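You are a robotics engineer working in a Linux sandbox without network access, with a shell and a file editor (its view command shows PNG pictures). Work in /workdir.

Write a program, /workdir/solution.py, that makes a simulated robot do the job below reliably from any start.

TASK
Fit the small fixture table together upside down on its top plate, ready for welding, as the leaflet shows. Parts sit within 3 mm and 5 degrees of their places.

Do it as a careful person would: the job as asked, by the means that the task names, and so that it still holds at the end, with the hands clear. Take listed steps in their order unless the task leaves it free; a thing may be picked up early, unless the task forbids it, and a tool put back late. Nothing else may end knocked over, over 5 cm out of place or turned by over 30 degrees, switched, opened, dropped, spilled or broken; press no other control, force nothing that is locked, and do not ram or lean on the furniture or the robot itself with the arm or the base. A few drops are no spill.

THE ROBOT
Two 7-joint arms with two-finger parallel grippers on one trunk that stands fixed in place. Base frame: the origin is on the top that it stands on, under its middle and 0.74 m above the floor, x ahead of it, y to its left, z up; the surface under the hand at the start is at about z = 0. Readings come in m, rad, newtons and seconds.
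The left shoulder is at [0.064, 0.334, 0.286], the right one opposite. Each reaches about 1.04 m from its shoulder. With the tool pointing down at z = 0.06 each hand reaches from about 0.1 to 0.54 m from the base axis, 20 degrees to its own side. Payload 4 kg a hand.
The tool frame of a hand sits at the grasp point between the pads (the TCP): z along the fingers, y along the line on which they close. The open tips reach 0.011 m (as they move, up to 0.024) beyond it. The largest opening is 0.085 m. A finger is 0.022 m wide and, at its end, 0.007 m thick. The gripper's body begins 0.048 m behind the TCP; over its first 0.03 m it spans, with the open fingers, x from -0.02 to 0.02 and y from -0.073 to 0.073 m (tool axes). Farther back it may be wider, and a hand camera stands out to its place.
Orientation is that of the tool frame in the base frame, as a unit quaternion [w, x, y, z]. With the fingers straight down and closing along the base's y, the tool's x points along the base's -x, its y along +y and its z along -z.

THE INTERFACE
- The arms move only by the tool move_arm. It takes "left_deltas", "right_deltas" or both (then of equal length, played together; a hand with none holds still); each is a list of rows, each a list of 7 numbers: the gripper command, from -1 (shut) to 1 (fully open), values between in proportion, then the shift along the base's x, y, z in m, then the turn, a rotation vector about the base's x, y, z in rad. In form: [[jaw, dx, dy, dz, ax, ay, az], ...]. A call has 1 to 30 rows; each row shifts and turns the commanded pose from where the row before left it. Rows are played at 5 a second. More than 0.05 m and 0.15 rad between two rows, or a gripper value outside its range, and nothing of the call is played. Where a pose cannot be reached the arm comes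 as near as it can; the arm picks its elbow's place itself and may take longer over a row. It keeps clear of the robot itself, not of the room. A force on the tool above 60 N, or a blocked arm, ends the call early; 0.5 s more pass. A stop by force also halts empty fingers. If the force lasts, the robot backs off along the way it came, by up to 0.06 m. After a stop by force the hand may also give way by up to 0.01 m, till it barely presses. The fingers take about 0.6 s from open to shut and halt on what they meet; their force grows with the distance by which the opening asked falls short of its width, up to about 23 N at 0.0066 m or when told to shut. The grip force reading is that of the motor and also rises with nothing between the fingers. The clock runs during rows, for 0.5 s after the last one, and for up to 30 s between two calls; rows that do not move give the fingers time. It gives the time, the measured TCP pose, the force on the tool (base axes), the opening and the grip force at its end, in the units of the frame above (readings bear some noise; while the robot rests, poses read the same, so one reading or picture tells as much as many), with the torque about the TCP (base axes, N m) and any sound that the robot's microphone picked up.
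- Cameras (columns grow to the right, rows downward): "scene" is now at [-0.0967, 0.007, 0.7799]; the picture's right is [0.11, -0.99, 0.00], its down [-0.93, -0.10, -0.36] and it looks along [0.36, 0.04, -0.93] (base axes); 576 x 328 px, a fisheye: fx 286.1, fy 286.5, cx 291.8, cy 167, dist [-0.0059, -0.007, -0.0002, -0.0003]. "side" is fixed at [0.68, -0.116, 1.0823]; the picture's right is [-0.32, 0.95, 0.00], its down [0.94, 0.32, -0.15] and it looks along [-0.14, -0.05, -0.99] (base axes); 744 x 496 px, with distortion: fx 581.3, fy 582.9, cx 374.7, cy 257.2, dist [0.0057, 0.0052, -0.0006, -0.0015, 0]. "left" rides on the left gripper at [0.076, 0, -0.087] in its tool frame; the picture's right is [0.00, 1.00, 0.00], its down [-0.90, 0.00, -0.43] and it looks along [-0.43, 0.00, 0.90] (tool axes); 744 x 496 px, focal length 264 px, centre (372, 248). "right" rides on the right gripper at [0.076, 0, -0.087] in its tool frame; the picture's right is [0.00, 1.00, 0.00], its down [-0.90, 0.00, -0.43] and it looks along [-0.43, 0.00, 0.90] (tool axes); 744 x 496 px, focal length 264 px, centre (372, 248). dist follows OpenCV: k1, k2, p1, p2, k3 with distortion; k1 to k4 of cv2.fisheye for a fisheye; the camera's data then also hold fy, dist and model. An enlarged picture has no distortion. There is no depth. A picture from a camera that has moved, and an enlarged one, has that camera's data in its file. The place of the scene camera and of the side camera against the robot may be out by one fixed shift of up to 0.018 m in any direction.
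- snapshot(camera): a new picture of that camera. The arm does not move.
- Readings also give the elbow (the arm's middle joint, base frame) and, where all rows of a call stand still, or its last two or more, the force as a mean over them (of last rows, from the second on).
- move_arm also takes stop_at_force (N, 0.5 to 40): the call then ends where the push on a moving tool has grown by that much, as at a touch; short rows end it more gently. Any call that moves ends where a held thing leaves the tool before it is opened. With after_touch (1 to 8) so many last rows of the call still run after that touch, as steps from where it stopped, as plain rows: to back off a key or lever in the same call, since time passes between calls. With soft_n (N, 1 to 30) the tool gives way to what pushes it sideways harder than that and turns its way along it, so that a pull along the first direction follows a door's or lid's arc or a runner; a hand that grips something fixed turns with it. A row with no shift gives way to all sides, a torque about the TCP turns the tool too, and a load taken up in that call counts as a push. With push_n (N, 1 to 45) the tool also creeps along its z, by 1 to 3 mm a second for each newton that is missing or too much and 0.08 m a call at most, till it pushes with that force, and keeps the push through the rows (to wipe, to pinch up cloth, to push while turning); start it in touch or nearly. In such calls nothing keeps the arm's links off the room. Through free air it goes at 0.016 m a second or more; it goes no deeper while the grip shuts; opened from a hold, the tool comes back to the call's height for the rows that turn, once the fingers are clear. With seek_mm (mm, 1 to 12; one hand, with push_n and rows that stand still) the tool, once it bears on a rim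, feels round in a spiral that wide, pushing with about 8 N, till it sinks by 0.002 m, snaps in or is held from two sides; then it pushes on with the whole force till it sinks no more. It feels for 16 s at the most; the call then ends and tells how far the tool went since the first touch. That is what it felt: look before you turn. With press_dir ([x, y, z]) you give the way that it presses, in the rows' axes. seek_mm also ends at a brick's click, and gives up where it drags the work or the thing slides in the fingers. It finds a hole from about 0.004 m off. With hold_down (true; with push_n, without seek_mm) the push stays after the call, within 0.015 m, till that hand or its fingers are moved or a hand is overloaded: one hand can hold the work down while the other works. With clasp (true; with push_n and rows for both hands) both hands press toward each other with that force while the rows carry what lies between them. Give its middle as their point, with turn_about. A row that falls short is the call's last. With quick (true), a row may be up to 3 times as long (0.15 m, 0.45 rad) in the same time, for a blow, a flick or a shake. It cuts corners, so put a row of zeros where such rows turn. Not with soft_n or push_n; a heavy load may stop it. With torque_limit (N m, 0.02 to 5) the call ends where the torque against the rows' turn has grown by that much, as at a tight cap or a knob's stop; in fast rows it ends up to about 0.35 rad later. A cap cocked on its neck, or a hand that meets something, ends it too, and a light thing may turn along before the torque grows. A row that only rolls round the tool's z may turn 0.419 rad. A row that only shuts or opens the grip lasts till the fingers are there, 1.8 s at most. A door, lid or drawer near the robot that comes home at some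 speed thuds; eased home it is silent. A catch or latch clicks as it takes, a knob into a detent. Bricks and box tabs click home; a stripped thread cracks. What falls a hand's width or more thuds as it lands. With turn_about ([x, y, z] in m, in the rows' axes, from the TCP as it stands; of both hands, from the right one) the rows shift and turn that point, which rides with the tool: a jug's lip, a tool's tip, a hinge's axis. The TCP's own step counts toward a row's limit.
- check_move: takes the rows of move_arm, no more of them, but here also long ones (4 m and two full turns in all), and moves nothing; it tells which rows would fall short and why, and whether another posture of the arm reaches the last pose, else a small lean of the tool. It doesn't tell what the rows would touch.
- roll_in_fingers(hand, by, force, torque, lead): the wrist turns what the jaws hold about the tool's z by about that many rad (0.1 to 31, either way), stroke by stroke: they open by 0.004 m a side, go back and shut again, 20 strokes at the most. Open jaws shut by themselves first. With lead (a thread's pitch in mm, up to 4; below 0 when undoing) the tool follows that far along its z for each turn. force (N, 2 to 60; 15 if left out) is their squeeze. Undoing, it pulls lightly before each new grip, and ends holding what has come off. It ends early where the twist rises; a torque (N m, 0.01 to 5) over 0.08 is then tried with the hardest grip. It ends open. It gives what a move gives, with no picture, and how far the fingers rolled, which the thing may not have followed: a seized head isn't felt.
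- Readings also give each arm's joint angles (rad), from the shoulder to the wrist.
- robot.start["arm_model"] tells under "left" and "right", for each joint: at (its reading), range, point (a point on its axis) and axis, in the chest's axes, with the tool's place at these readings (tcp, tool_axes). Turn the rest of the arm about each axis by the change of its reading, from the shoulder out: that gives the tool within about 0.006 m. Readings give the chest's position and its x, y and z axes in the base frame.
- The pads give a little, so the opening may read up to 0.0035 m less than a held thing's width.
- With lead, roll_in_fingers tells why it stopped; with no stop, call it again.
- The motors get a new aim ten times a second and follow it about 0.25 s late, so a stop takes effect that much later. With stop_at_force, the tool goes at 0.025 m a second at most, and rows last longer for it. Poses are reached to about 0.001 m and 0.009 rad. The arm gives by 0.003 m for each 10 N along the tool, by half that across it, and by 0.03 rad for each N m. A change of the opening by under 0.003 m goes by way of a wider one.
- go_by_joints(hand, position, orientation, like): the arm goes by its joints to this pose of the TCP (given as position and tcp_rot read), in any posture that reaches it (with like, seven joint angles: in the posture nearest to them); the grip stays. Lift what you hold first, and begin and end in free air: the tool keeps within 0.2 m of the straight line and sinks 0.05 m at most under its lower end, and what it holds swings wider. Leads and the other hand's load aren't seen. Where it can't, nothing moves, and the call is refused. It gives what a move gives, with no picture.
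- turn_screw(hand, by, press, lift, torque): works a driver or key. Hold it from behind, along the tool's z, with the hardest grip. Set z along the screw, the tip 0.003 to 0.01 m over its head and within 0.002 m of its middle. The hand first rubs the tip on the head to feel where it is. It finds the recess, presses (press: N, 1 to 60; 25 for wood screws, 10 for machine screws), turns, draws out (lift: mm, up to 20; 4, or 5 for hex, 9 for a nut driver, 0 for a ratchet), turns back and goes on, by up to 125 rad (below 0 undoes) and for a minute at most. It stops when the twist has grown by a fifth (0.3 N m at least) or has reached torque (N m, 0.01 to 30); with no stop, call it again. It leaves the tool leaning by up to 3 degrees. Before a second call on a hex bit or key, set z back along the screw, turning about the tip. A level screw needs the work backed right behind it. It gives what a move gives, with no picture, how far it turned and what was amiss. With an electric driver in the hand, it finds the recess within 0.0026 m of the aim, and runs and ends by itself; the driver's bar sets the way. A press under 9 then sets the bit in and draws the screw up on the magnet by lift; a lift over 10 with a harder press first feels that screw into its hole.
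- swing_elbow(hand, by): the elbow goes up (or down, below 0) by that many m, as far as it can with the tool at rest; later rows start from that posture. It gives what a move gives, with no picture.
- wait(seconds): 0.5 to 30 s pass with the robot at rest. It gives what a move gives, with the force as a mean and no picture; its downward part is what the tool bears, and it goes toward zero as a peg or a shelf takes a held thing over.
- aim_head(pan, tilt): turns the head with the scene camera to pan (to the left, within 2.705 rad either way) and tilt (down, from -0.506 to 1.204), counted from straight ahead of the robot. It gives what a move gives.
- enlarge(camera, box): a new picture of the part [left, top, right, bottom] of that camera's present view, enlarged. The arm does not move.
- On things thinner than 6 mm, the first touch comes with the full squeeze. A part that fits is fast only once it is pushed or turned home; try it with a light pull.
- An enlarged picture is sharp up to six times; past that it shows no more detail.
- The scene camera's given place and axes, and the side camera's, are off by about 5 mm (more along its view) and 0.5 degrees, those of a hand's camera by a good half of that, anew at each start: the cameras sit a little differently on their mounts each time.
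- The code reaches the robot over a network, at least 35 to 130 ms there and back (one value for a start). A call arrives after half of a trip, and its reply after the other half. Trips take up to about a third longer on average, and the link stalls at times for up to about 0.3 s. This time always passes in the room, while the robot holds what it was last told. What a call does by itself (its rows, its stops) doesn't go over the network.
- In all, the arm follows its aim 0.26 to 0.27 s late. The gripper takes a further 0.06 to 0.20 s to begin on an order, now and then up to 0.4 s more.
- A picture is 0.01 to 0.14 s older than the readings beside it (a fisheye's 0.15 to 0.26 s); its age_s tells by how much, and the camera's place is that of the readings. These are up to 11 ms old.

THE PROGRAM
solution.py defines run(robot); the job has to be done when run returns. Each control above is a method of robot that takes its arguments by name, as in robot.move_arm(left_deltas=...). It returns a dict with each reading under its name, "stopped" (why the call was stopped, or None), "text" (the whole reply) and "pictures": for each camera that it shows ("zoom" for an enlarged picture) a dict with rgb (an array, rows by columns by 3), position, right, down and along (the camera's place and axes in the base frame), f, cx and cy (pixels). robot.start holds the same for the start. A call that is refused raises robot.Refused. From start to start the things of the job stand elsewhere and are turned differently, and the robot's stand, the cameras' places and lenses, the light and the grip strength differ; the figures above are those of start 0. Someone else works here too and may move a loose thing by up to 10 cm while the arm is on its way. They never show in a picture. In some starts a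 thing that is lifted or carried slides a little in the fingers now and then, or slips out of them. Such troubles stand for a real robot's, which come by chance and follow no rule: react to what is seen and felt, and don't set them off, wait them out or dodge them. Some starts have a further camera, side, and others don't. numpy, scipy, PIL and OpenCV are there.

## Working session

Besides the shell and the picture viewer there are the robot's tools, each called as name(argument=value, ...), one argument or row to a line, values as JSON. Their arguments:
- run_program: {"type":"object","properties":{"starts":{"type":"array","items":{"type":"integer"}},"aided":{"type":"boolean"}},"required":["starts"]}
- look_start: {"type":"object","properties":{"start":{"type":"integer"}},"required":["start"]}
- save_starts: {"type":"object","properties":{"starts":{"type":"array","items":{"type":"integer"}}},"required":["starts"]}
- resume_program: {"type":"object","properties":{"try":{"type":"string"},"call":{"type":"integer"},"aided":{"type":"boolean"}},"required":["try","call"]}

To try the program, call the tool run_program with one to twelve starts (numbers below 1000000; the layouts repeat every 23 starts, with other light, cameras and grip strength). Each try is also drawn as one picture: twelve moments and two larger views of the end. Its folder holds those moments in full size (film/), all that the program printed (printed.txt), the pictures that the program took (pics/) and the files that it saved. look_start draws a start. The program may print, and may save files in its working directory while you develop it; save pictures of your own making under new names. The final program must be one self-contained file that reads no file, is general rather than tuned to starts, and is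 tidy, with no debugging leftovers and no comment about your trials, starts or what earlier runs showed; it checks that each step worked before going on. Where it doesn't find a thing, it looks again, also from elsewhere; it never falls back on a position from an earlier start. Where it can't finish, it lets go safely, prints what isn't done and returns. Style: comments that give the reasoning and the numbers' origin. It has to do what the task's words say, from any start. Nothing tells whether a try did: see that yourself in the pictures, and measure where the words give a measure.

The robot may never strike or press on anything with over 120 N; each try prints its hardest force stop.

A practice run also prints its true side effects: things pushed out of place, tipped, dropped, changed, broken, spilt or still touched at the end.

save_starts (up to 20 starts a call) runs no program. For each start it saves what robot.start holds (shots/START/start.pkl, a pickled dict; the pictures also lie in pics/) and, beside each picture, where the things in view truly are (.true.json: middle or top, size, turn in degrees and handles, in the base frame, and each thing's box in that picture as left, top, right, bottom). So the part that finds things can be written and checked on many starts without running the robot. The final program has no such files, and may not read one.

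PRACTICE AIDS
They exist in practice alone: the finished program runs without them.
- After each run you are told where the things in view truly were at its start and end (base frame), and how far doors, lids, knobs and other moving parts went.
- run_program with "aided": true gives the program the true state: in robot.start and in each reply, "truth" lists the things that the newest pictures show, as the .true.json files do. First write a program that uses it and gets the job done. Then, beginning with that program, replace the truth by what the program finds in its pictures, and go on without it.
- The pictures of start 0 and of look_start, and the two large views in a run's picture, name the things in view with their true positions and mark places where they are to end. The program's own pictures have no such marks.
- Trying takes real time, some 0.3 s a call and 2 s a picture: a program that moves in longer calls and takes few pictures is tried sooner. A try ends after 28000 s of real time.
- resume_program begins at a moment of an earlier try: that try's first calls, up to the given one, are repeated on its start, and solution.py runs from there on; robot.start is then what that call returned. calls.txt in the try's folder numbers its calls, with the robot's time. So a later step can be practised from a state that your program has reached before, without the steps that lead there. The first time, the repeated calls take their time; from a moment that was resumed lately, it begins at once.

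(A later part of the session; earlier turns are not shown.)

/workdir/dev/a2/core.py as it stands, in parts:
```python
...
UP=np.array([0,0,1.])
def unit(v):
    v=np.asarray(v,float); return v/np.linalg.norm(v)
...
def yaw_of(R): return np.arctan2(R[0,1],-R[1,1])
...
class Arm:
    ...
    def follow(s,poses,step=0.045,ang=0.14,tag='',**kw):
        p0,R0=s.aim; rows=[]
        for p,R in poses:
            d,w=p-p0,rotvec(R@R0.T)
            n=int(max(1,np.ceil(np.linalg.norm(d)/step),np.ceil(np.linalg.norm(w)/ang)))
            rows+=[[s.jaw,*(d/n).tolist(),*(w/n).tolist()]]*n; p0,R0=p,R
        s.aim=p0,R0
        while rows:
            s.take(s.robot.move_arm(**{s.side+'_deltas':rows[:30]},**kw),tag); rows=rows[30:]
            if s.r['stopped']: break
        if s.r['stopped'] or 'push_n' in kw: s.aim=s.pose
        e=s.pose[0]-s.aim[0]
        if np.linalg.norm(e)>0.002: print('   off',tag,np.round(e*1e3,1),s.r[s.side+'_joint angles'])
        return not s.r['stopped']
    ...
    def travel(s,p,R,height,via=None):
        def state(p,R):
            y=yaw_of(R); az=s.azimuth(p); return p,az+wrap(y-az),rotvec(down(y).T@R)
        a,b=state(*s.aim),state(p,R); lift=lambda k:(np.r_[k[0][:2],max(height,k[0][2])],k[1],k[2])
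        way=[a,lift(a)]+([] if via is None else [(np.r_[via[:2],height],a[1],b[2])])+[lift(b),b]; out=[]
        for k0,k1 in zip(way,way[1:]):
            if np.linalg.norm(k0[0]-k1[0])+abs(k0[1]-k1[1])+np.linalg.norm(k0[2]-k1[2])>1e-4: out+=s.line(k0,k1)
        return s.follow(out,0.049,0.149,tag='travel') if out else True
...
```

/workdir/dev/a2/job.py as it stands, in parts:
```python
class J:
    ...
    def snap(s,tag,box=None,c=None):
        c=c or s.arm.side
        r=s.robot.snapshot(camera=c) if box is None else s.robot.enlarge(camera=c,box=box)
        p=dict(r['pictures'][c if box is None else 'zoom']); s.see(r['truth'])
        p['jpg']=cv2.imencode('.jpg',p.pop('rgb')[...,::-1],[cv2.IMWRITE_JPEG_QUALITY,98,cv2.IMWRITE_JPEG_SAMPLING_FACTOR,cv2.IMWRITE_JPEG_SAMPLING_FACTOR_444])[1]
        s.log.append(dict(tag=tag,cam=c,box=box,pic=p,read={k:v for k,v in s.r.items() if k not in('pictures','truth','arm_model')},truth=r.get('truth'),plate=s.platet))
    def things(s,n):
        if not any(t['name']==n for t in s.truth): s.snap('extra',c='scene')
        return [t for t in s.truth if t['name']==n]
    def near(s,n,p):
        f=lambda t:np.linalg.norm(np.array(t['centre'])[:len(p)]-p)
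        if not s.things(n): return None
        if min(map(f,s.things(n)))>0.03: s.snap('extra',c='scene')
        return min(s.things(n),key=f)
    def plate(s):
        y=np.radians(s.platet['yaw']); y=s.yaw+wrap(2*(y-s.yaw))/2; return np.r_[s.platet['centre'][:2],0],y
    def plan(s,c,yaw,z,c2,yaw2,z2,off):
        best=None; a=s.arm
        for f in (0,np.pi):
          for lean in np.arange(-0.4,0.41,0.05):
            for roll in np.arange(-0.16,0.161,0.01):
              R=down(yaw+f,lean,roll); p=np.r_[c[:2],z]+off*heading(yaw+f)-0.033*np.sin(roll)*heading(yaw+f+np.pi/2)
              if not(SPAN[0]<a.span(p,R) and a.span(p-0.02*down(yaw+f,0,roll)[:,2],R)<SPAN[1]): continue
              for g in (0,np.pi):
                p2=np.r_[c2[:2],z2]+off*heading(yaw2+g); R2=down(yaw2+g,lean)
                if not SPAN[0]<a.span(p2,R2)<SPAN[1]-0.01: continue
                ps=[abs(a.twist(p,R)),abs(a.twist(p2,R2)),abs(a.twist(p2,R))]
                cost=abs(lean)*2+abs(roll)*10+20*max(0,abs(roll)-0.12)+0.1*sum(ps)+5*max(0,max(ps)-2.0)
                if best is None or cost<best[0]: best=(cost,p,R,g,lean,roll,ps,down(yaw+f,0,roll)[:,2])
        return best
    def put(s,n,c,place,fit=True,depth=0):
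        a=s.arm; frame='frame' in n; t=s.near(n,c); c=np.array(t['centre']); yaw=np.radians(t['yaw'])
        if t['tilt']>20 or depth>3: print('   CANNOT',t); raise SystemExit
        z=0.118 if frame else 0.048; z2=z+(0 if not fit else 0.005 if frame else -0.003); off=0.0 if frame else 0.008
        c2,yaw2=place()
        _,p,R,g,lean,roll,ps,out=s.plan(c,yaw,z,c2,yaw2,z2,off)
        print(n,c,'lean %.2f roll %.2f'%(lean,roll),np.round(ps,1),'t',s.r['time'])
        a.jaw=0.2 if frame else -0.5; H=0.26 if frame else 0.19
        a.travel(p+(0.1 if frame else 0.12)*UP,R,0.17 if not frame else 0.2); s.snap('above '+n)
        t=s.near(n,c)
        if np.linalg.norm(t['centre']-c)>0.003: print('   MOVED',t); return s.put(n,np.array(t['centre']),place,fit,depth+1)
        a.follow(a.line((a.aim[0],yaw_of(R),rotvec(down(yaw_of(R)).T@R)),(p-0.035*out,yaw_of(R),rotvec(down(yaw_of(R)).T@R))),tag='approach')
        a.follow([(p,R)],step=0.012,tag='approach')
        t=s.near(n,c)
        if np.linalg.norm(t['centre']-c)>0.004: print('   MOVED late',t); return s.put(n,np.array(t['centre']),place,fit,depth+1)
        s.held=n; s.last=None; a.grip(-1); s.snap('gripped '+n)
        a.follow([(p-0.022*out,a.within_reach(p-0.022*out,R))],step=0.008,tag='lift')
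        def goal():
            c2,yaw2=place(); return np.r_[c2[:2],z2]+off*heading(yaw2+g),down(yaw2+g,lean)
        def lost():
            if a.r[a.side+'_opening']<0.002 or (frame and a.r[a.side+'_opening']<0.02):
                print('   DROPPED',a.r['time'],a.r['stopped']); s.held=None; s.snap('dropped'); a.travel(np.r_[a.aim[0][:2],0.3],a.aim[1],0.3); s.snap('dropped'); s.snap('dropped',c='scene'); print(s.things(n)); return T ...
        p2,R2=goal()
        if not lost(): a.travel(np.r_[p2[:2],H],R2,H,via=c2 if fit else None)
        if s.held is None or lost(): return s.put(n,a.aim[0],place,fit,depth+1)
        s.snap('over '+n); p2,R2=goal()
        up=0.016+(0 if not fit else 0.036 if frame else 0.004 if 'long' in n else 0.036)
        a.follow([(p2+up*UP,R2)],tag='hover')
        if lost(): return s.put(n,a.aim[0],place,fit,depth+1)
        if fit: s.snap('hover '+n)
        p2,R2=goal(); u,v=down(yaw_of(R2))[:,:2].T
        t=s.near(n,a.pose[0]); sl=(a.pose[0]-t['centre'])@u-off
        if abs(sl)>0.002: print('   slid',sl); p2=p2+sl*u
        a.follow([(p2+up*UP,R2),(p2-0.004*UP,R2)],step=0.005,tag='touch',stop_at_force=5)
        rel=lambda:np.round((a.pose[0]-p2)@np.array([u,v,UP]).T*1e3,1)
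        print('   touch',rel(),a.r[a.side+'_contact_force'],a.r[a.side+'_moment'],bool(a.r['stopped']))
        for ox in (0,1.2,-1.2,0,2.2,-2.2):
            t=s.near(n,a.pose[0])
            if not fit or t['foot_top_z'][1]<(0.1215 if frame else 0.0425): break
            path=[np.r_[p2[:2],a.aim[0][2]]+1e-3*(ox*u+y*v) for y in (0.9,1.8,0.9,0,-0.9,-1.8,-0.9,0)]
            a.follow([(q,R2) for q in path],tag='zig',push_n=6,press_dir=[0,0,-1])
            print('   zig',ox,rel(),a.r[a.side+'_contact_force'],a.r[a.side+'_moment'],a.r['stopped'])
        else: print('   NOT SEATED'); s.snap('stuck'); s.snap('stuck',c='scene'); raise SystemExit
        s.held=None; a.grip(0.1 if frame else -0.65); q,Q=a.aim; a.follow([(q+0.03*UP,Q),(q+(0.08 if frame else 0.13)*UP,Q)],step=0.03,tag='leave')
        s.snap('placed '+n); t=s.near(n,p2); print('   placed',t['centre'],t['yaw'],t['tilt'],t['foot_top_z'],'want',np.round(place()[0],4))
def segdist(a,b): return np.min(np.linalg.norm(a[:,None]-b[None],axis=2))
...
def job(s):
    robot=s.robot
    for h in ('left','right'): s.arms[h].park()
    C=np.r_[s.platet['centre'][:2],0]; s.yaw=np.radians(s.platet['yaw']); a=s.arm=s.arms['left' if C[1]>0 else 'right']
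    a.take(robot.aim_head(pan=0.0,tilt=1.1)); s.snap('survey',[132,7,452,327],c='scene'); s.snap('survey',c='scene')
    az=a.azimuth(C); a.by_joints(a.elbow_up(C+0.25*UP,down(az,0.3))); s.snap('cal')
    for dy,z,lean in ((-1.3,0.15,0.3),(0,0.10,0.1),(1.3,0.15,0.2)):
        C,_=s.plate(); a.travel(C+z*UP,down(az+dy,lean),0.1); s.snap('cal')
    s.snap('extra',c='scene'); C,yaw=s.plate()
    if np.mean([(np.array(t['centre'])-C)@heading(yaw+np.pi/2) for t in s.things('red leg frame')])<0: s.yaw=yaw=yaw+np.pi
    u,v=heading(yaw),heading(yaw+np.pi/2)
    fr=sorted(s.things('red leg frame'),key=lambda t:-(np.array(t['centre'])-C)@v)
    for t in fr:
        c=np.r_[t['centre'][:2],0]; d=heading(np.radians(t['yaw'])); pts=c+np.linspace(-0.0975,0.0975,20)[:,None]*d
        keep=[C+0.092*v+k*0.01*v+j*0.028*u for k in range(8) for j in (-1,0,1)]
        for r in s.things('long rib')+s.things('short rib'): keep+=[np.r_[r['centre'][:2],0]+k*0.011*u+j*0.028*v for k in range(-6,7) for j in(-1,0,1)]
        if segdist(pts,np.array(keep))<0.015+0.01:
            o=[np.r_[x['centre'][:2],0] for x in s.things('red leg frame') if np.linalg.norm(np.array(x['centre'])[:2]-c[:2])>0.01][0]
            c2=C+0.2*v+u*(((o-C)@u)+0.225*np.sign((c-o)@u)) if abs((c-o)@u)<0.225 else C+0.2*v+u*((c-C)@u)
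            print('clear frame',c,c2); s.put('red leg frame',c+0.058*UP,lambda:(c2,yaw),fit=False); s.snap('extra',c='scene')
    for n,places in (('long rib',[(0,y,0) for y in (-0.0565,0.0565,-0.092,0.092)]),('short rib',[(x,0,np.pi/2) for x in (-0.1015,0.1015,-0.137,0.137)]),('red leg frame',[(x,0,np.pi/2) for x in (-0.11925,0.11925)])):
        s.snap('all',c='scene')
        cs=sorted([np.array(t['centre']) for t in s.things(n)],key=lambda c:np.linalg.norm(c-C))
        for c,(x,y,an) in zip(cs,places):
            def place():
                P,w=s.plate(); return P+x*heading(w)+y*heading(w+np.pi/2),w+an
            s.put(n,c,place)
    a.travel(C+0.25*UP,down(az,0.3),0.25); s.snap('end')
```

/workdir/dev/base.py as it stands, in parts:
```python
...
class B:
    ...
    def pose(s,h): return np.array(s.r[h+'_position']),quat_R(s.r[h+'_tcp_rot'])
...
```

View /workdir/runs/012_start11/film.png

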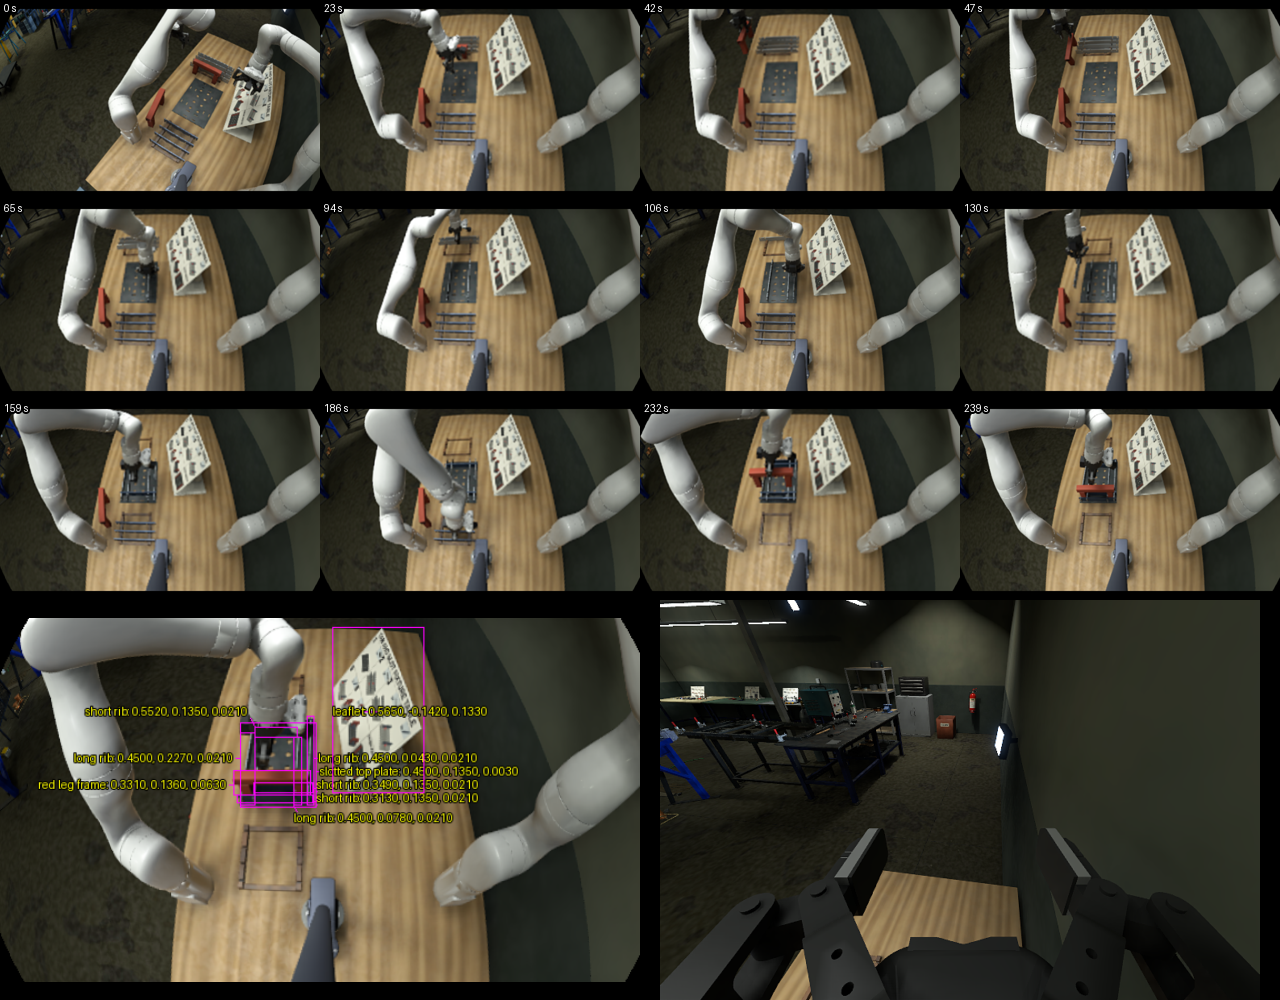

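```bash
cd /workdir/dev && python3 - <<'EOF'
s=open('a2/job.py').read()
s=s.replace("z=0.118 if frame else 0.048;","z=0.103 if frame else 0.037;")
s=s.replace("-0.033*np.sin(roll)","-0.022*np.sin(roll)")
s=s.replace("H=0.26 if frame else 0.19","H=(0.185 if fit else 0.185) if frame else 0.18")
s=s.replace("(p-0.035*out,yaw_of(R)","(p-0.045*out,yaw_of(R)")
s=s.replace("a.follow([(p,R)],step=0.012,tag='approach')","a.settle(); a.follow([(p,R)],step=0.015,tag='approach')")
s=s.replace("a.travel(p+(0.1 if frame else 0.12)*UP,R,0.17 if not frame else 0.2); s.snap","a.travel(p+(0.12 if frame else 0.13)*UP,R,0.17 if not frame else 0.2); a.settle(); s.snap")
s=s.replace("s.snap('over '+n); p2,R2=goal()","a.settle(); s.snap('over '+n); p2,R2=goal()")
s=s.replace("up=0.016+(","up=0.028+(")
s=s.replace("a.follow([(p2+up*UP,R2)],tag='hover')","a.follow([(p2+up*UP,R2)],step=0.03,tag='hover'); a.settle()")
s=s.replace("return s.put(n,a.aim[0],place,fit,depth+1)","return s.redo(n,c,place,fit,depth)")
s=s.replace("    def put(s,","""    def redo(s,n,c,place,fit,depth):
        t=s.near(n,c)
        if t is None or np.linalg.norm(t['centre']-c)>0.03: print('   LOST'); raise SystemExit
        s.put(n,c,place,fit,depth+1)
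    def put(s,""")
s=s.replace("s.snap('placed '+n);","a.settle(); s.snap('placed '+n);")
s=s.replace("s.snap('cal')","a.settle(); s.snap('cal')")
s=s.replace("print('clear frame',c,c2);","c2=c2 if (c2-C)@u*np.sign((np.mean([r['centre'] for r in s.things('long rib')],0)-C)@u)<0.11 else c2-u*((c2-C)@u)+0.11*u*np.sign((c2-C)@u); print('clear frame',c,c2);")
s=s.replace("if not lost(): a.travel(np.r_[p2[:2],H],R2,H,via=c2 if fit else None)","""if frame and fit and sum(t['foot_top_z'][0]>0.003 and t['foot_top_z'][0]<0.008 for t in s.things(n))>0: H=0.19
        if not lost(): a.travel(np.r_[p2[:2],H],R2,H,via=(c2+0.04*unit(c2-s.plate()[0]) if frame else s.plate()[0]) if fit else None)""")
s=s.replace("H=0.19\n","H=0.255\n")
s=s.replace("""        print(n,c,'lean""","""        if frame and fit and not any(0.003<t['foot_top_z'][0]<0.008 for t in s.things(n)): pass
        print(n,c,'lean""")
s=s.replace("H=(0.185 if fit else 0.185) if frame else 0.18","H=(0.255 if fit else 0.185) if frame else 0.18")
open('a2/job.py','w').write(s)
s=open('a2/core.py').read()
s=s.replace("        if np.linalg.norm(e)>0.002: print('   off',tag,np.round(e*1e3,1),s.r[s.side+'_joint angles'])","        if np.linalg.norm(e)>0.002 and tag=='settle': print('   off',tag,np.round(e*1e3,1),s.r[s.side+'_joint angles'])")
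s+='''    def settle(s):
        s.follow([s.aim],tag='settle')
        if np.linalg.norm(s.pose[0]-s.aim[0])>0.0013: s.aim=s.pose[0],s.aim[1]
'''
open('a2/core.py','w').write(s)
EOF
cat a2/core.py a2/job.py > ../solution.py; python3 -c "import ast;ast.parse(open('/workdir/solution.py').read())"
```

```text
(no output)
```

run_program(
  starts=[0,7,11,1,2,5,6,8,9,10,12,22],
  aided=true,
)

```text
start 0: the program ran to its end; ended at 332 s after 262 calls; force stops 0; side effects: none; picture: runs/013_start0/film.png
truly, at the start (base frame, m): long rib middle [0.702, -0.454, 0.024], turned -135.0 degrees; short rib middle [0.249, -0.058, 0.024], turned -135.0 degrees; long rib middle [0.67, -0.422, 0.024], turned -135.0 degrees; short rib middle [0.217, -0.026, 0.024], turned -135.0 degrees; long rib middle [0.638, -0.39, 0.024], turned -135.0 degrees; short rib middle [0.186, 0.005, 0.024], turned -135.0 degrees; long rib middle [0.606, -0.359, 0.024], turned -135.0 degrees; short rib middle [0.154, 0.037, 0.024], turned -135.0 degrees; red leg frame middle [0.559, -0.111, 0.058], turned 121.0 degrees; red leg frame middle [0.299, 0.136, 0.058], turned 120.0 degrees; leaflet middle [0.294, -0.53, 0.133], turned 123.0 degrees; slotted top plate middle [0.414, -0.223, 0.003], turned 135.0 degrees
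truly, at the end (base frame, m): long rib middle [0.479, -0.157, 0.021], turned 135.0 degrees; short rib middle [0.342, -0.151, 0.021], turned -135.0 degrees; long rib middle [0.349, -0.288, 0.021], turned 135.0 degrees; short rib middle [0.486, -0.294, 0.021], turned -135.0 degrees; long rib middle [0.454, -0.183, 0.021], turned 135.0 degrees; short rib middle [0.317, -0.125, 0.021], turned -135.0 degrees; long rib middle [0.374, -0.262, 0.021], turned 135.0 degrees; short rib middle [0.511, -0.32, 0.021], turned -135.0 degrees; red leg frame middle [0.331, -0.138, 0.063], turned -135.0 degrees; red leg frame middle [0.499, -0.307, 0.063], turned 45.0 degrees; slotted top plate middle [0.414, -0.223, 0.003], turned 135.0 degrees; leaflet middle [0.294, -0.53, 0.133], turned 123.0 degrees
.0, -3.3] [0.0, -0.01, -0.05] True
   zig 0 [ 0.5 -0.7  1.1] [0.2, 0.4, 1.9] [0.12, -0.1, -0.06] None
   off settle [-2.   0.2 -1. ] [0.108, 0.347, -0.714, 2.061, 0.3, 0.831, -0.208]
   placed [0.317, -0.125, 0.021] -135.0 0 [0.001, 0.041] want [ 0.3171 -0.1261  0.    ]
short rib [0.154 0.037 0.024] lean -0.00 roll 0.00 [0.5 0.8 0.8] t 248.7
   off settle [ 1.9  1.4 -0.1] [0.782, 0.459, -0.716, 1.899, 0.375, 0.92, -0.894]
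   inhand grip 256.8 [-9. -0. 13. -0.] tilt 0 [0.004, 0.044] 0.004 [-2.6, 0.7, 1.2] [0.02, 0.05, 0.08]
   off settle [-1.9 -1.3 -1.3] [-0.374, 0.555, -0.613, 1.662, 0.358, 1.038, 0.433]
   off settle [0.6 0.9 1.9] [-0.316, 0.672, -0.536, 1.752, 0.44, 0.838, 0.361]
   touch [ 0.4 -0.  -0.3] [-0.2, 1.2, -2.0] [0.03, -0.06, 0.04] True
   off settle [ 1.4 -2.4 -0.4] [-0.349, 0.574, -0.574, 1.674, 0.358, 0.998, 0.438]
   placed [0.511, -0.32, 0.021] -135.0 0 [0.001, 0.041] want [ 0.5109 -0.3199  0.    ]
red leg frame [ 0.572 -0.096  0.058] lean -0.00 roll 0.00 [1.2 0.2 1.4] t 274.5
   off settle [ 1.7  1.9 -0.7] [0.335, 0.75, -0.171, 1.286, 0.126, 1.115, -1.304]
   inhand grip 283.4 [ 1.  0. 44.  0.] tilt 1 [0.0, 0.115] 0.0302 [-2.1, -0.2, 1.1] [-0.06, 0.05, 0.05]
   off settle [-1.7 -0.9  0.9] [0.281, 0.264, -0.407, 2.068, 0.141, 0.838, 0.012]
   touch [ 1.1  0.1 -0.9] [-0.6, 0.8, -2.5] [0.09, -0.08, -0.02] True
   off settle [-2.1 -0.1 -0.1] [0.274, 0.239, -0.41, 2.04, 0.124, 0.887, 0.028]
   placed [0.331, -0.138, 0.063] -135.0 0 [0.005, 0.12] want [ 0.3297 -0.1387  0.    ]
red leg frame [0.299 0.136 0.058] lean -0.05 roll 0.00 [1.  0.7 2. ] t 300.4
   off settle [ 2.4  1.4 -0.1] [0.763, 0.695, -0.672, 1.283, 0.454, 1.346, 0.663]
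   inhand grip 309.5 [ 4.  0. 45. -0.] tilt 1 [0.0, 0.115] 0.03 [0.3, 0.1, 0.2] [0.04, 0.01, 0.01]
   inhand travel 316.5 [ 4. -0. 53.  0.] tilt 2 [0.141, 0.263] 0.03 [-0.4, -0.2, -3.9] [0.02, 0.01, 0.0]
   inhand settle 317.3 [ 4.  1. 52.  1.] tilt 2 [0.142, 0.263] 0.03 [0.1, 1.1, -4.5] [0.01, -0.02, -0.01]
   inhand hover 318.7 [ 4. -0. 52. -0.] tilt 2 [0.058, 0.18] 0.03 [-0.4, 0.2, -4.3] [0.0, -0.02, 0.02]
   inhand settle 319.5 [ 4. -0. 52. -0.] tilt 2 [0.058, 0.18] 0.03 [-0.2, -0.1, -4.5] [-0.01, -0.04, 0.03]
   touch [ 0.6 -0.7  9.6] [-0.7, -0.9, -4.4] [-0.04, 0.1, 0.01] True
   zig 0 [-0.4  0.7  7.5] [-3.4, -1.9, 2.7] [0.08, -0.02, 0.07] None
   off settle [-0.1  0.6 -5.7] [-0.166, 0.478, -0.347, 1.669, 0.213, 1.066, 0.534]
   placed [0.499, -0.307, 0.063] 45.0 0 [0.005, 0.12] want [ 0.4983 -0.3073  0.    ]

start 7: the program ran to its end; ended at 93 s after 76 calls; force stops 0; side effects: none; picture: runs/013_start7/film.png
truly, at the start (base frame, m): long rib middle [0.182, -0.065, 0.024], turned 135.0 degrees; short rib middle [0.578, 0.387, 0.024], turned 135.0 degrees; long rib middle [0.214, -0.034, 0.024], turned 135.0 degrees; short rib middle [0.61, 0.419, 0.024], turned 135.0 degrees; long rib middle [0.246, -0.002, 0.024], turned 135.0 degrees; short rib middle [0.642, 0.451, 0.024], turned 135.0 degrees; long rib middle [0.278, 0.03, 0.024], turned 135.0 degrees; short rib middle [0.673, 0.483, 0.024], turned 135.0 degrees; red leg frame middle [0.543, 0.117, 0.058], turned -130.0 degrees; red leg frame middle [0.755, 0.314, 0.058], turned 55.0 degrees; slotted top plate middle [0.414, 0.223, 0.003], turned 45.0 degrees; leaflet middle [0.287, 0.526, 0.133], turned 31.0 degrees
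truly, at the end (base frame, m): long rib middle [0.182, -0.065, 0.024], turned 135.0 degrees; short rib middle [0.578, 0.387, 0.024], turned 135.0 degrees; long rib middle [0.214, -0.034, 0.024], turned 135.0 degrees; short rib middle [0.61, 0.419, 0.024], turned 135.0 degrees; long rib middle [0.232, -0.019, 0.02], turned 136.0 degrees; short rib middle [0.642, 0.451, 0.024], turned 135.0 degrees; long rib middle [0.374, 0.263, 0.021], turned -135.0 degrees; short rib middle [0.673, 0.483, 0.024], turned 135.0 degrees; red leg frame middle [0.568, 0.092, 0.058], turned -135.0 degrees; red leg frame middle [0.755, 0.314, 0.058], turned 55.0 degrees; slotted top plate middle [0.414, 0.223, 0.003], turned 45.0 degrees
56692136 0.09307864 0.        ]
red leg frame [0.543 0.117 0.058] lean -0.00 roll 0.00 [1.3 1.2 1.3] t 33.3
   inhand grip 41.2 [-1.  1. 44. -0.] tilt 0 [0.0, 0.115] 0.0301 [0.8, 0.1, 0.5] [-0.05, -0.04, -0.06]
   off settle [-1.5  2.   1.7] [0.649, 0.702, 0.415, 1.274, -0.286, 1.227, -1.014]
   touch [ 1.7  1.8 -1.1] [0.9, 0.8, -3.1] [-0.1, 0.04, 0.04] True
   off settle [-2.5 -1.3  0.7] [0.646, 0.712, 0.403, 1.265, -0.281, 1.223, -1.025]
   placed [0.568, 0.092, 0.058] -135.0 0 [0.0, 0.115] want [0.5669 0.0931 0.    ]
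long rib [0.278 0.03  0.024] lean -0.00 roll 0.00 [0.2 1.  0.6] t 52.7
   off settle [ 2.5  2.  -0.8] [0.92, 0.511, -0.01, 2.047, 0.009, 0.585, -0.152]
   inhand grip 62.0 [-9. -0. 16.  0.] tilt 0 [0.004, 0.044] 0.004 [0.8, 0.5, 1.9] [0.08, 0.06, -0.01]
   off settle [-4.  -2.1  1.1] [0.569, 0.209, 0.445, 2.096, -0.122, 0.859, -0.838]
   off settle [1.3 1.  1.8] [0.421, 0.48, 0.319, 2.234, -0.328, 0.471, -0.628]
   touch [0.1 0.2 2.3] [-2.0, 2.1, -0.6] [0.18, -0.07, 0.05] True
   off settle [ 2.5 -0.5 -0.8] [0.562, 0.253, 0.452, 2.108, -0.147, 0.808, -0.808]
   placed [0.374, 0.263, 0.021] -135.0 0 [0.001, 0.041] want [0.374 0.263 0.   ]
long rib [ 0.246 -0.002  0.024] lean -0.00 roll 0.00 [0.3 1.1 0.4] t 78.2
   off settle [-2.6  0.1 -0.4] [0.995, 0.36, -0.079, 1.918, 0.033, 0.862, -0.302]
   inhand grip 87.5 [-10.   0.  14.   0.] tilt 0 [0.004, 0.044] 0.0039 [0.2, 0.5, 1.1] [0.08, 0.06, -0.02]
   ! travel 90.8 ['stopped in row 7 (left hand): the held thing left the tool; the commanded pose is now the measured one']
   inhand travel 90.8 [ 10. 113. 157.   1.] tilt 90 [0.018, 0.022] 0.0 [0.6, 0.8, 0.4] [-0.05, 0.07, 0.01]
   DROPPED 90.8 stopped in row 7 (left hand): the held thing left the tool; the commanded pose is now the measured one
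[{'name': 'long rib', 'centre': [0.182, -0.065, 0.024], 'size': [0.296, 0.004, 0.04], 'yaw': 135.0, 'tilt': 0, 'foot_top_z': [0.004, 0.044]}, {'name': 'long rib', 'centre': [0.214, -0.034, 0.024], 'size': [0.296, 0.004, 0.04], 'yaw': 135.0, 'tilt': 0, 'foot_top_z': [0.004, 0.044]}, {'name': 'long rib', 'centre': [0.232, -0.019, 0.02], 'size': [0.296, 0.004, 0.04], 'yaw': 136.0, 'tilt': 90, 'foot_top_z': [0.018, 0.022]}, {'name': 'long rib', 'centre': [0.374, 0.263, 0.021], 'size': [0.296, 0.004, 0.04], 'yaw': -135.0, 'tilt': 0, 'foot_top_z': [0.001, 0.041]}]
   CANNOT {'name': 'long rib', 'centre': [0.232, -0.019, 0.02], 'size': [0.296, 0.004, 0.04], 'yaw': 136.0, 'tilt': 90, 'foot_top_z': [0.018, 0.022]}

start 11: the program ran to its end; ended at 322 s after 265 calls; force stops 0; side effects: none; picture: runs/013_start11/film.png
truly, at the start (base frame, m): long rib middle [0.817, 0.175, 0.024], turned -90.0 degrees; short rib middle [0.217, 0.135, 0.024], turned -90.0 degrees; long rib middle [0.772, 0.175, 0.024], turned -90.0 degrees; short rib middle [0.172, 0.135, 0.024], turned -90.0 degrees; long rib middle [0.727, 0.175, 0.024], turned -90.0 degrees; short rib middle [0.127, 0.135, 0.024], turned -90.0 degrees; long rib middle [0.682, 0.175, 0.024], turned -90.0 degrees; short rib middle [0.082, 0.135, 0.024], turned -90.0 degrees; red leg frame middle [0.642, 0.19, 0.058], turned 89.0 degrees; red leg frame middle [0.239, 0.303, 0.058], turned 13.0 degrees; leaflet middle [0.565, -0.142, 0.133], turned -174.0 degrees; slotted top plate middle [0.45, 0.135, 0.003], turned -180.0 degrees
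truly, at the end (base frame, m): long rib middle [0.45, 0.227, 0.021], turned 180.0 degrees; short rib middle [0.349, 0.135, 0.021], turned -90.0 degrees; long rib middle [0.45, 0.043, 0.021], turned 0.0 degrees; short rib middle [0.551, 0.135, 0.021], turned -90.0 degrees; long rib middle [0.45, 0.191, 0.021], turned 0.0 degrees; short rib middle [0.313, 0.135, 0.021], turned -90.0 degrees; long rib middle [0.45, 0.079, 0.021], turned 0.0 degrees; short rib middle [0.587, 0.135, 0.021], turned -90.0 degrees; red leg frame middle [0.331, 0.136, 0.063], turned 90.0 degrees; red leg frame middle [0.569, 0.134, 0.063], turned -90.0 degrees; slotted top plate middle [0.45, 0.135, 0.003], turned -180.0 degrees; leaflet middle [0.565, -0.142, 0.133], turned -174.0 degrees
[1.133, 0.415, -0.436, 2.395, 0.318, 0.593, -0.264]
   inhand grip 238.8 [-5. -0. 15.  0.] tilt 0 [0.004, 0.044] 0.0039 [1.4, 0.6, 1.1] [0.03, -0.01, 0.05]
   off settle [-1.7  0.7  1.9] [0.372, 0.775, -0.19, 1.14, 0.314, 1.347, 0.972]
   touch [ 0.6 -0.4 15.8] [-0.6, 0.4, -2.3] [0.02, -0.01, 0.03] True
   zig 0 [ 0.3 -0.5  4.1] [-2.1, 1.1, 3.6] [0.04, 0.07, -0.07] None
   zig 1.2 [ 0.3 -0.6  0.8] [-1.8, 2.5, 4.1] [-0.01, 0.02, -0.04] None
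   off settle [-0.1 -1.7 -2.1] [0.375, 0.801, -0.19, 1.154, 0.323, 1.309, 0.953]
   placed [0.587, 0.135, 0.021] -90.0 0 [0.001, 0.041] want [0.587 0.135 0.   ]
red leg frame [0.56  0.334 0.058] lean -0.00 roll 0.00 [0.  0.9 0.6] t 258.4
   off settle [-1.8  0.1 -1.4] [0.051, 0.6, 0.099, 1.569, -0.07, 0.974, 0.075]
   inhand grip 266.9 [-2. -0. 46.  0.] tilt 0 [0.0, 0.115] 0.0299 [-0.8, -0.7, 0.5] [-0.03, -0.39, -0.07]
   touch [ 0.2  2.  37.4] [-0.3, 0.8, -4.3] [0.02, -0.01, -0.02] True
   zig 0 [-0.3 -0.9 21.1] [-0.6, 0.1, -3.8] [-0.06, 0.02, -0.02] None
   zig 1.2 [1.  0.2 2.4] [0.3, -0.9, -5.2] [-0.05, 0.01, 0.02] None
   zig -1.2 [ 0.6 -1.   1. ] [-0.5, -2.8, 1.6] [-0.31, -0.04, -0.09] None
   off settle [-0.9  2.5 -2.9] [0.442, 0.23, -0.204, 2.039, 0.058, 0.883, 0.892]
   placed [0.331, 0.136, 0.063] 90.0 0 [0.005, 0.12] want [0.3308 0.135  0.    ]
red leg frame [0.239 0.303 0.058] lean -0.20 roll 0.00 [0.3 1.1 0.5] t 290.0
   off settle [-1.7  0.1  1.2] [0.195, -0.056, 0.141, 2.231, -0.054, 1.159, -0.25]
   inhand grip 298.9 [ 8. -0. 44. -0.] tilt 0 [0.0, 0.115] 0.03 [0.7, 0.9, 0.6] [-0.04, 0.02, -0.08]
   inhand travel 306.3 [ 8.  0. 54. -0.] tilt 3 [0.138, 0.262] 0.03 [0.0, -0.2, -4.6] [-0.02, -0.03, 0.01]
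   inhand settle 307.1 [ 9. -0. 54.  0.] tilt 3 [0.136, 0.26] 0.03 [0.9, 0.5, -4.7] [-0.01, 0.0, -0.01]
   off settle [-0.3 -0.6 -2.4] [0.38, 0.682, -0.176, 1.082, 0.288, 1.492, 1.014]
   inhand hover 308.3 [ 8.  0. 53.  0.] tilt 3 [0.058, 0.181] 0.03 [0.2, 0.0, -4.8] [-0.04, 0.01, 0.01]
   inhand settle 309.1 [ 8.  0. 53.  0.] tilt 3 [0.058, 0.182] 0.03 [-1.1, -0.2, -4.4] [-0.03, 0.01, 0.02]
   off settle [0.7 0.5 2.1] [0.375, 0.742, -0.171, 1.232, 0.305, 1.29, 0.965]
   slid 0.0025000000000000022
   inhand touch 312.6 [10. -0. 54.  0.] tilt 2 [0.005, 0.125] 0.03 [0.3, 0.0, -4.9] [0.0, 0.05, 0.0]
   touch [ 0.7  0.3 11.5] [0.3, 0.0, -4.9] [0.0, 0.05, 0.0] True
   zig 0 [-0.8 -0.1  8.7] [-1.5, 3.4, 2.3] [-0.28, 0.06, -0.13] None
   placed [0.569, 0.134, 0.063] -90.0 0 [0.005, 0.12] want [0.5692 0.135  0.    ]

start 1: the program ran to its end; ended at 281 s after 234 calls; force stops 0; side effects: none; picture: runs/013_start1/film.png
truly, at the start (base frame, m): long rib middle [0.817, 0.175, 0.024], turned -90.0 degrees; short rib middle [0.217, 0.135, 0.024], turned -90.0 degrees; long rib middle [0.772, 0.175, 0.024], turned -90.0 degrees; short rib middle [0.172, 0.135, 0.024], turned -90.0 degrees; long rib middle [0.728, 0.175, 0.024], turned -90.0 degrees; short rib middle [0.127, 0.135, 0.024], turned -90.0 degrees; long rib middle [0.683, 0.175, 0.024], turned -90.0 degrees; short rib middle [0.083, 0.135, 0.024], turned -90.0 degrees; red leg frame middle [0.545, 0.317, 0.058], turned 167.0 degrees; red leg frame middle [0.238, 0.312, 0.058], turned -15.0 degrees; leaflet middle [0.536, -0.139, 0.133], turned -176.0 degrees; slotted top plate middle [0.45, 0.135, 0.003], turned -180.0 degrees
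truly, at the end (base frame, m): long rib middle [0.45, 0.227, 0.021], turned -180.0 degrees; short rib middle [0.349, 0.135, 0.021], turned -90.0 degrees; long rib middle [0.45, 0.043, 0.021], turned 0.0 degrees; short rib middle [0.551, 0.135, 0.021], turned -90.0 degrees; long rib middle [0.45, 0.192, 0.021], turned 0.0 degrees; short rib middle [0.313, 0.135, 0.021], turned -90.0 degrees; long rib middle [0.45, 0.079, 0.021], turned 0.0 degrees; short rib middle [0.587, 0.135, 0.021], turned -90.0 degrees; red leg frame middle [0.331, 0.135, 0.063], turned 90.0 degrees; red leg frame middle [0.57, 0.136, 0.063], turned -90.0 degrees; slotted top plate middle [0.45, 0.135, 0.003], turned -180.0 degrees; leaflet middle [0.536, -0.139, 0.133], turned -176.0 degrees
nt [0.45  0.227 0.   ]
short rib [0.217 0.135 0.024] lean -0.05 roll 0.00 [0.6 0.9 0.9] t 135.4
   inhand grip 144.0 [-8.  0. 14.  0.] tilt 0 [0.004, 0.044] 0.0041 [-0.5, -0.2, 0.0] [-0.04, 0.04, 0.01]
   off settle [ 0.9 -1.9  0.1] [0.489, 0.464, -0.211, 2.075, 0.223, 0.654, 0.71]
   touch [-0.2 -0.1  3.3] [0.1, -1.9, -2.2] [-0.05, 0.02, 0.02] True
   zig 0 [-0.3 -0.3  0.3] [-1.3, -2.8, 2.8] [-0.23, 0.08, 0.05] None
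   placed [0.349, 0.135, 0.021] -90.0 0 [0.001, 0.041] want [0.3485 0.135  0.    ]
short rib [0.172 0.135 0.024] lean -0.15 roll 0.00 [0.4 1.1 1.1] t 161.1
   inhand grip 168.1 [-6.  0. 14.  0.] tilt 0 [0.004, 0.044] 0.004 [-0.2, 0.3, 0.7] [0.02, 0.03, 0.03]
   off settle [-1.5 -1.6 -0.7] [0.356, 0.693, -0.208, 1.306, 0.276, 1.246, 0.951]
   touch [ 0.4  0.2 -0.1] [0.5, -0.5, -1.9] [0.03, 0.01, 0.01] True
   placed [0.551, 0.135, 0.021] -90.0 0 [0.001, 0.041] want [0.5515 0.135  0.    ]
short rib [0.127 0.135 0.024] lean -0.20 roll 0.00 [0.2 0.8 0.8] t 182.6
   inhand grip 190.8 [-6. -0. 15.  0.] tilt 0 [0.004, 0.044] 0.0041 [1.2, 0.3, 0.8] [-0.09, -0.03, -0.01]
   touch [ 0.8 -0.2  0.3] [-0.1, 0.8, -2.6] [-0.02, 0.04, 0.01] True
   placed [0.313, 0.135, 0.021] -90.0 0 [0.001, 0.041] want [0.313 0.135 0.   ]
short rib [0.083 0.135 0.024] lean -0.20 roll 0.00 [0.1 1.1 1.1] t 205.6
   inhand grip 213.2 [-5.  0. 14.  0.] tilt 0 [0.004, 0.044] 0.0038 [-3.3, 1.3, 0.6] [0.03, 0.01, 0.05]
   off settle [ 1.2 -0.5 -1.8] [0.353, 0.792, -0.234, 1.127, 0.347, 1.356, 0.949]
   touch [-0.2  0.  -0.8] [-0.2, -0.5, -1.3] [-0.02, 0.02, 0.01] True
   placed [0.587, 0.135, 0.021] -90.0 0 [0.001, 0.041] want [0.587 0.135 0.   ]
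red leg frame [0.545 0.317 0.058] lean -0.00 roll 0.00 [0.2 0.9 0.4] t 228.7
   inhand grip 236.8 [ 0.  0. 45. -0.] tilt 0 [0.0, 0.115] 0.03 [0.1, -0.2, 0.0] [-0.11, -0.36, -0.07]
   inhand travel 242.8 [-0.  0. 50. -0.] tilt 0 [0.148, 0.263] 0.03 [-0.4, -0.3, -3.6] [0.0, 0.01, 0.02]
   touch [ 0.3 -0.5  3.6] [0.1, -0.1, -3.7] [-0.01, -0.03, 0.0] True
   placed [0.331, 0.135, 0.063] 90.0 0 [0.005, 0.12] want [0.3308 0.135  0.    ]
red leg frame [0.238 0.312 0.058] lean -0.20 roll 0.00 [0.1 1.1 0.1] t 252.9
   inhand grip 261.3 [ 9.  0. 43.  0.] tilt 0 [0.0, 0.115] 0.0299 [-0.5, -1.0, -0.5] [-0.02, -0.02, 0.01]
   off settle [-0.8 -1.7 -1.7] [0.335, 0.752, -0.258, 1.239, 0.363, 1.292, 0.913]
   touch [-1.2 -0.1 -0.6] [0.8, -0.5, -2.0] [-0.07, 0.05, 0.04] True
   placed [0.57, 0.136, 0.063] -90.0 0 [0.005, 0.12] want [0.5692 0.135  0.    ]

start 2: the program ran to its end; ended at 238 s after 194 calls; force stops 0; side effects: slot top is still touched; slot cross2 is still touched; picture: runs/013_start2/film.png
truly, at the start (base frame, m): long rib middle [0.817, 0.175, 0.024], turned -90.0 degrees; short rib middle [0.217, 0.135, 0.024], turned -90.0 degrees; long rib middle [0.772, 0.175, 0.024], turned -90.0 degrees; short rib middle [0.172, 0.135, 0.024], turned -90.0 degrees; long rib middle [0.727, 0.175, 0.024], turned -90.0 degrees; short rib middle [0.127, 0.135, 0.024], turned -90.0 degrees; long rib middle [0.682, 0.175, 0.024], turned -90.0 degrees; short rib middle [0.082, 0.135, 0.024], turned -90.0 degrees; red leg frame middle [0.527, 0.341, 0.058], turned 163.0 degrees; red leg frame middle [0.233, 0.323, 0.058], turned 161.0 degrees; leaflet middle [0.381, -0.136, 0.133], turned 170.0 degrees; slotted top plate middle [0.45, 0.135,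 0.003], turned -180.0 degrees
truly, at the end (base frame, m): long rib middle [0.45, 0.227, 0.021], turned 180.0 degrees; short rib middle [0.348, 0.135, 0.021], turned -90.0 degrees; long rib middle [0.45, 0.043, 0.021], turned 0.0 degrees; short rib middle [0.551, 0.135, 0.021], turned -90.0 degrees; long rib middle [0.45, 0.191, 0.021], turned 0.0 degrees; short rib middle [0.313, 0.135, 0.023], turned -90.0 degrees; long rib middle [0.45, 0.078, 0.021], turned 0.0 degrees; short rib middle [0.082, 0.135, 0.024], turned -90.0 degrees; red leg frame middle [0.527, 0.341, 0.058], turned 163.0 degrees; red leg frame middle [0.233, 0.323, 0.058], turned 161.0 degrees; slotted top plate middle [0.45, 0.135, 0.003], turned -180.0 degrees; leaflet middle [0.381, -0.136, 0.133], turned 170.0 degrees
 -90.0 0 [0.001, 0.041] want [0.5515 0.135  0.    ]
short rib [0.127 0.135 0.024] lean -0.20 roll 0.00 [0.2 0.8 0.8] t 193.5
   off settle [ 0.  -1.8 -2.4] [0.853, 0.182, -0.522, 2.248, 0.155, 0.929, 0.087]
   inhand grip 201.5 [-5. -0. 16. -0.] tilt 0 [0.004, 0.044] 0.004 [0.5, 0.1, -0.5] [-0.05, 0.01, 0.04]
   ! travel 204.6 ['stopped in row 7 (left hand): the held thing left the tool; the commanded pose is now the measured one']
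   inhand travel 204.6 [ 19.  91. 151.  -0.] tilt 10 [0.002, 0.056] 0.0 [-0.7, 0.2, -0.4] [0.0, -0.07, -0.04]
   DROPPED 204.6 stopped in row 7 (left hand): the held thing left the tool; the commanded pose is now the measured one
[{'name': 'short rib', 'centre': [0.348, 0.135, 0.021], 'size': [0.206, 0.004, 0.04], 'yaw': -90.0, 'tilt': 0, 'foot_top_z': [0.001, 0.041]}, {'name': 'short rib', 'centre': [0.551, 0.135, 0.021], 'size': [0.206, 0.004, 0.04], 'yaw': -90.0, 'tilt': 0, 'foot_top_z': [0.001, 0.041]}, {'name': 'short rib', 'centre': [0.126, 0.136, 0.029], 'size': [0.206, 0.004, 0.04], 'yaw': -90.0, 'tilt': 10, 'foot_top_z': [0.002, 0.056]}, {'name': 'short rib', 'centre': [0.082, 0.135, 0.024], 'size': [0.206, 0.004, 0.04], 'yaw': -90.0, 'tilt': 0, 'foot_top_z': [0.004, 0.044]}]
short rib [0.126 0.136 0.029] lean -0.20 roll 0.00 [0.2 0.8 0.8] t 205.8
   off settle [-0.3 -1.3  1.6] [0.937, 0.426, -0.492, 2.367, 0.393, 0.634, -0.178]
   inhand grip 212.7 [-6. -0. 10.  0.] tilt 3 [0.002, 0.055] 0.004 [2.7, -0.6, 0.3] [0.03, -0.06, 0.06]
   inhand lift 214.0 [-6. -0.  9.  0.] tilt 3 [0.025, 0.077] 0.004 [0.0, -1.1, -2.2] [-0.03, 0.01, 0.01]
   inhand settle 218.3 [-6.  0.  9.  0.] tilt 3 [0.145, 0.197] 0.004 [-0.8, -1.1, -2.7] [-0.01, -0.03, 0.03]
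   off settle [ 2.2  1.1 -1. ] [0.457, 0.347, -0.438, 1.957, 0.314, 1.049, 0.511]
   inhand hover 219.7 [-6. -0.  9.  0.] tilt 3 [0.064, 0.116] 0.004 [0.5, 0.3, -2.1] [-0.03, -0.03, 0.01]
   inhand settle 220.5 [-6. -0.  9.  0.] tilt 3 [0.064, 0.116] 0.004 [0.0, -0.5, -2.8] [-0.04, -0.01, 0.02]
   touch [-0.7 -0.3 -3. ] [0.2, 0.2, 0.3] [0.14, -0.04, 0.08] True
   zig 0 [-0.8 -0.2 -3.1] [0.0, 3.8, 2.6] [0.13, 0.03, -0.03] None
   zig 1.2 [-0.8  0.  -3.1] [0.2, 7.1, 4.3] [0.12, -0.03, -0.02] None
   zig -1.2 [-0.8  0.  -3.1] [-0.2, 5.5, 3.8] [0.15, 0.01, -0.04] None
   zig 0 [-0.7  0.1 -3.1] [0.5, 6.2, 4.2] [0.12, -0.02, -0.03] None
   zig 2.2 [-0.6  0.1 -3. ] [1.8, 11.5, 1.5] [0.14, -0.01, -0.09] None
   zig -2.2 [-0.7  0.1 -3.1] [1.2, 8.2, 4.7] [0.18, 0.04, -0.07] None
   NOT SEATED

start 5: the program ran to its end; ended at 334 s after 282 calls; force stops 0; side effects: none; picture: runs/013_start5/film.png
truly, at the start (base frame, m): long rib middle [0.817, 0.175, 0.024], turned -90.0 degrees; short rib middle [0.217, 0.135, 0.024], turned -90.0 degrees; long rib middle [0.772, 0.175, 0.024], turned -90.0 degrees; short rib middle [0.172, 0.135, 0.024], turned -90.0 degrees; long rib middle [0.727, 0.175, 0.024], turned -90.0 degrees; short rib middle [0.127, 0.135, 0.024], turned -90.0 degrees; long rib middle [0.682, 0.175, 0.024], turned -90.0 degrees; short rib middle [0.082, 0.135, 0.024], turned -90.0 degrees; red leg frame middle [0.556, 0.289, 0.058], turned -12.0 degrees; red leg frame middle [0.311, 0.312, 0.058], turned -29.0 degrees; leaflet middle [0.526, -0.116, 0.133], turned -173.0 degrees; slotted top plate middle [0.45, 0.135, 0.003], turned -180.0 degrees
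truly, at the end (base frame, m): long rib middle [0.45, 0.227, 0.021], turned -180.0 degrees; short rib middle [0.348, 0.135, 0.021], turned -90.0 degrees; long rib middle [0.45, 0.043, 0.021], turned 0.0 degrees; short rib middle [0.551, 0.135, 0.021], turned -90.0 degrees; long rib middle [0.45, 0.191, 0.021], turned 0.0 degrees; short rib middle [0.313, 0.135, 0.021], turned -90.0 degrees; long rib middle [0.45, 0.079, 0.021], turned 0.0 degrees; short rib middle [0.587, 0.135, 0.021], turned -90.0 degrees; red leg frame middle [0.57, 0.136, 0.063], turned -90.0 degrees; red leg frame middle [0.331, 0.135, 0.063], turned -90.0 degrees; slotted top plate middle [0.45, 0.135, 0.003], turned 180.0 degrees; leaflet middle [0.526, -0.116, 0.133], turned -173.0 degrees
9] [0.01, 0.03, 0.0] None
   zig -1.2 [-2.  -0.3  5.7] [0.0, -1.5, -1.0] [-0.05, 0.04, -0.02] None
   zig 0 [-1.  -0.1 -2.6] [0.7, 0.3, 3.9] [0.2, 0.05, 0.01] None
   placed [0.313, 0.135, 0.021] -90.0 0 [0.001, 0.041] want [0.313 0.135 0.   ]
short rib [0.082 0.135 0.024] lean -0.20 roll 0.00 [0.1 1.1 1.1] t 255.1
   off settle [-0.4 -1.8 -2.5] [0.853, 0.199, -0.721, 2.258, 0.162, 0.937, -0.117]
   off settle [-1.8 -1.4  2. ] [1.031, 0.436, -0.588, 2.382, 0.4, 0.63, -0.382]
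   inhand grip 262.6 [-4.  0. 12. -0.] tilt 0 [0.004, 0.044] 0.0041 [-4.6, -0.4, -0.7] [0.0, 0.02, -0.01]
   off settle [-1.1  2.6 -0.3] [0.283, 0.798, -0.372, 1.145, 0.443, 1.367, 0.887]
   off settle [ 3.4  0.3 -2.2] [0.293, 0.897, -0.344, 1.229, 0.476, 1.19, 0.833]
   touch [-0.8  0.6 -2.1] [-0.1, 3.1, 0.0] [-0.02, 0.03, -0.07] True
   off settle [-0.2 -3.7 -0.3] [0.3, 0.819, -0.354, 1.161, 0.443, 1.328, 0.871]
   placed [0.587, 0.135, 0.021] -90.0 0 [0.001, 0.041] want [0.587 0.135 0.   ]
red leg frame [0.311 0.312 0.058] lean -0.00 roll 0.00 [0.4 0.9 0.1] t 278.0
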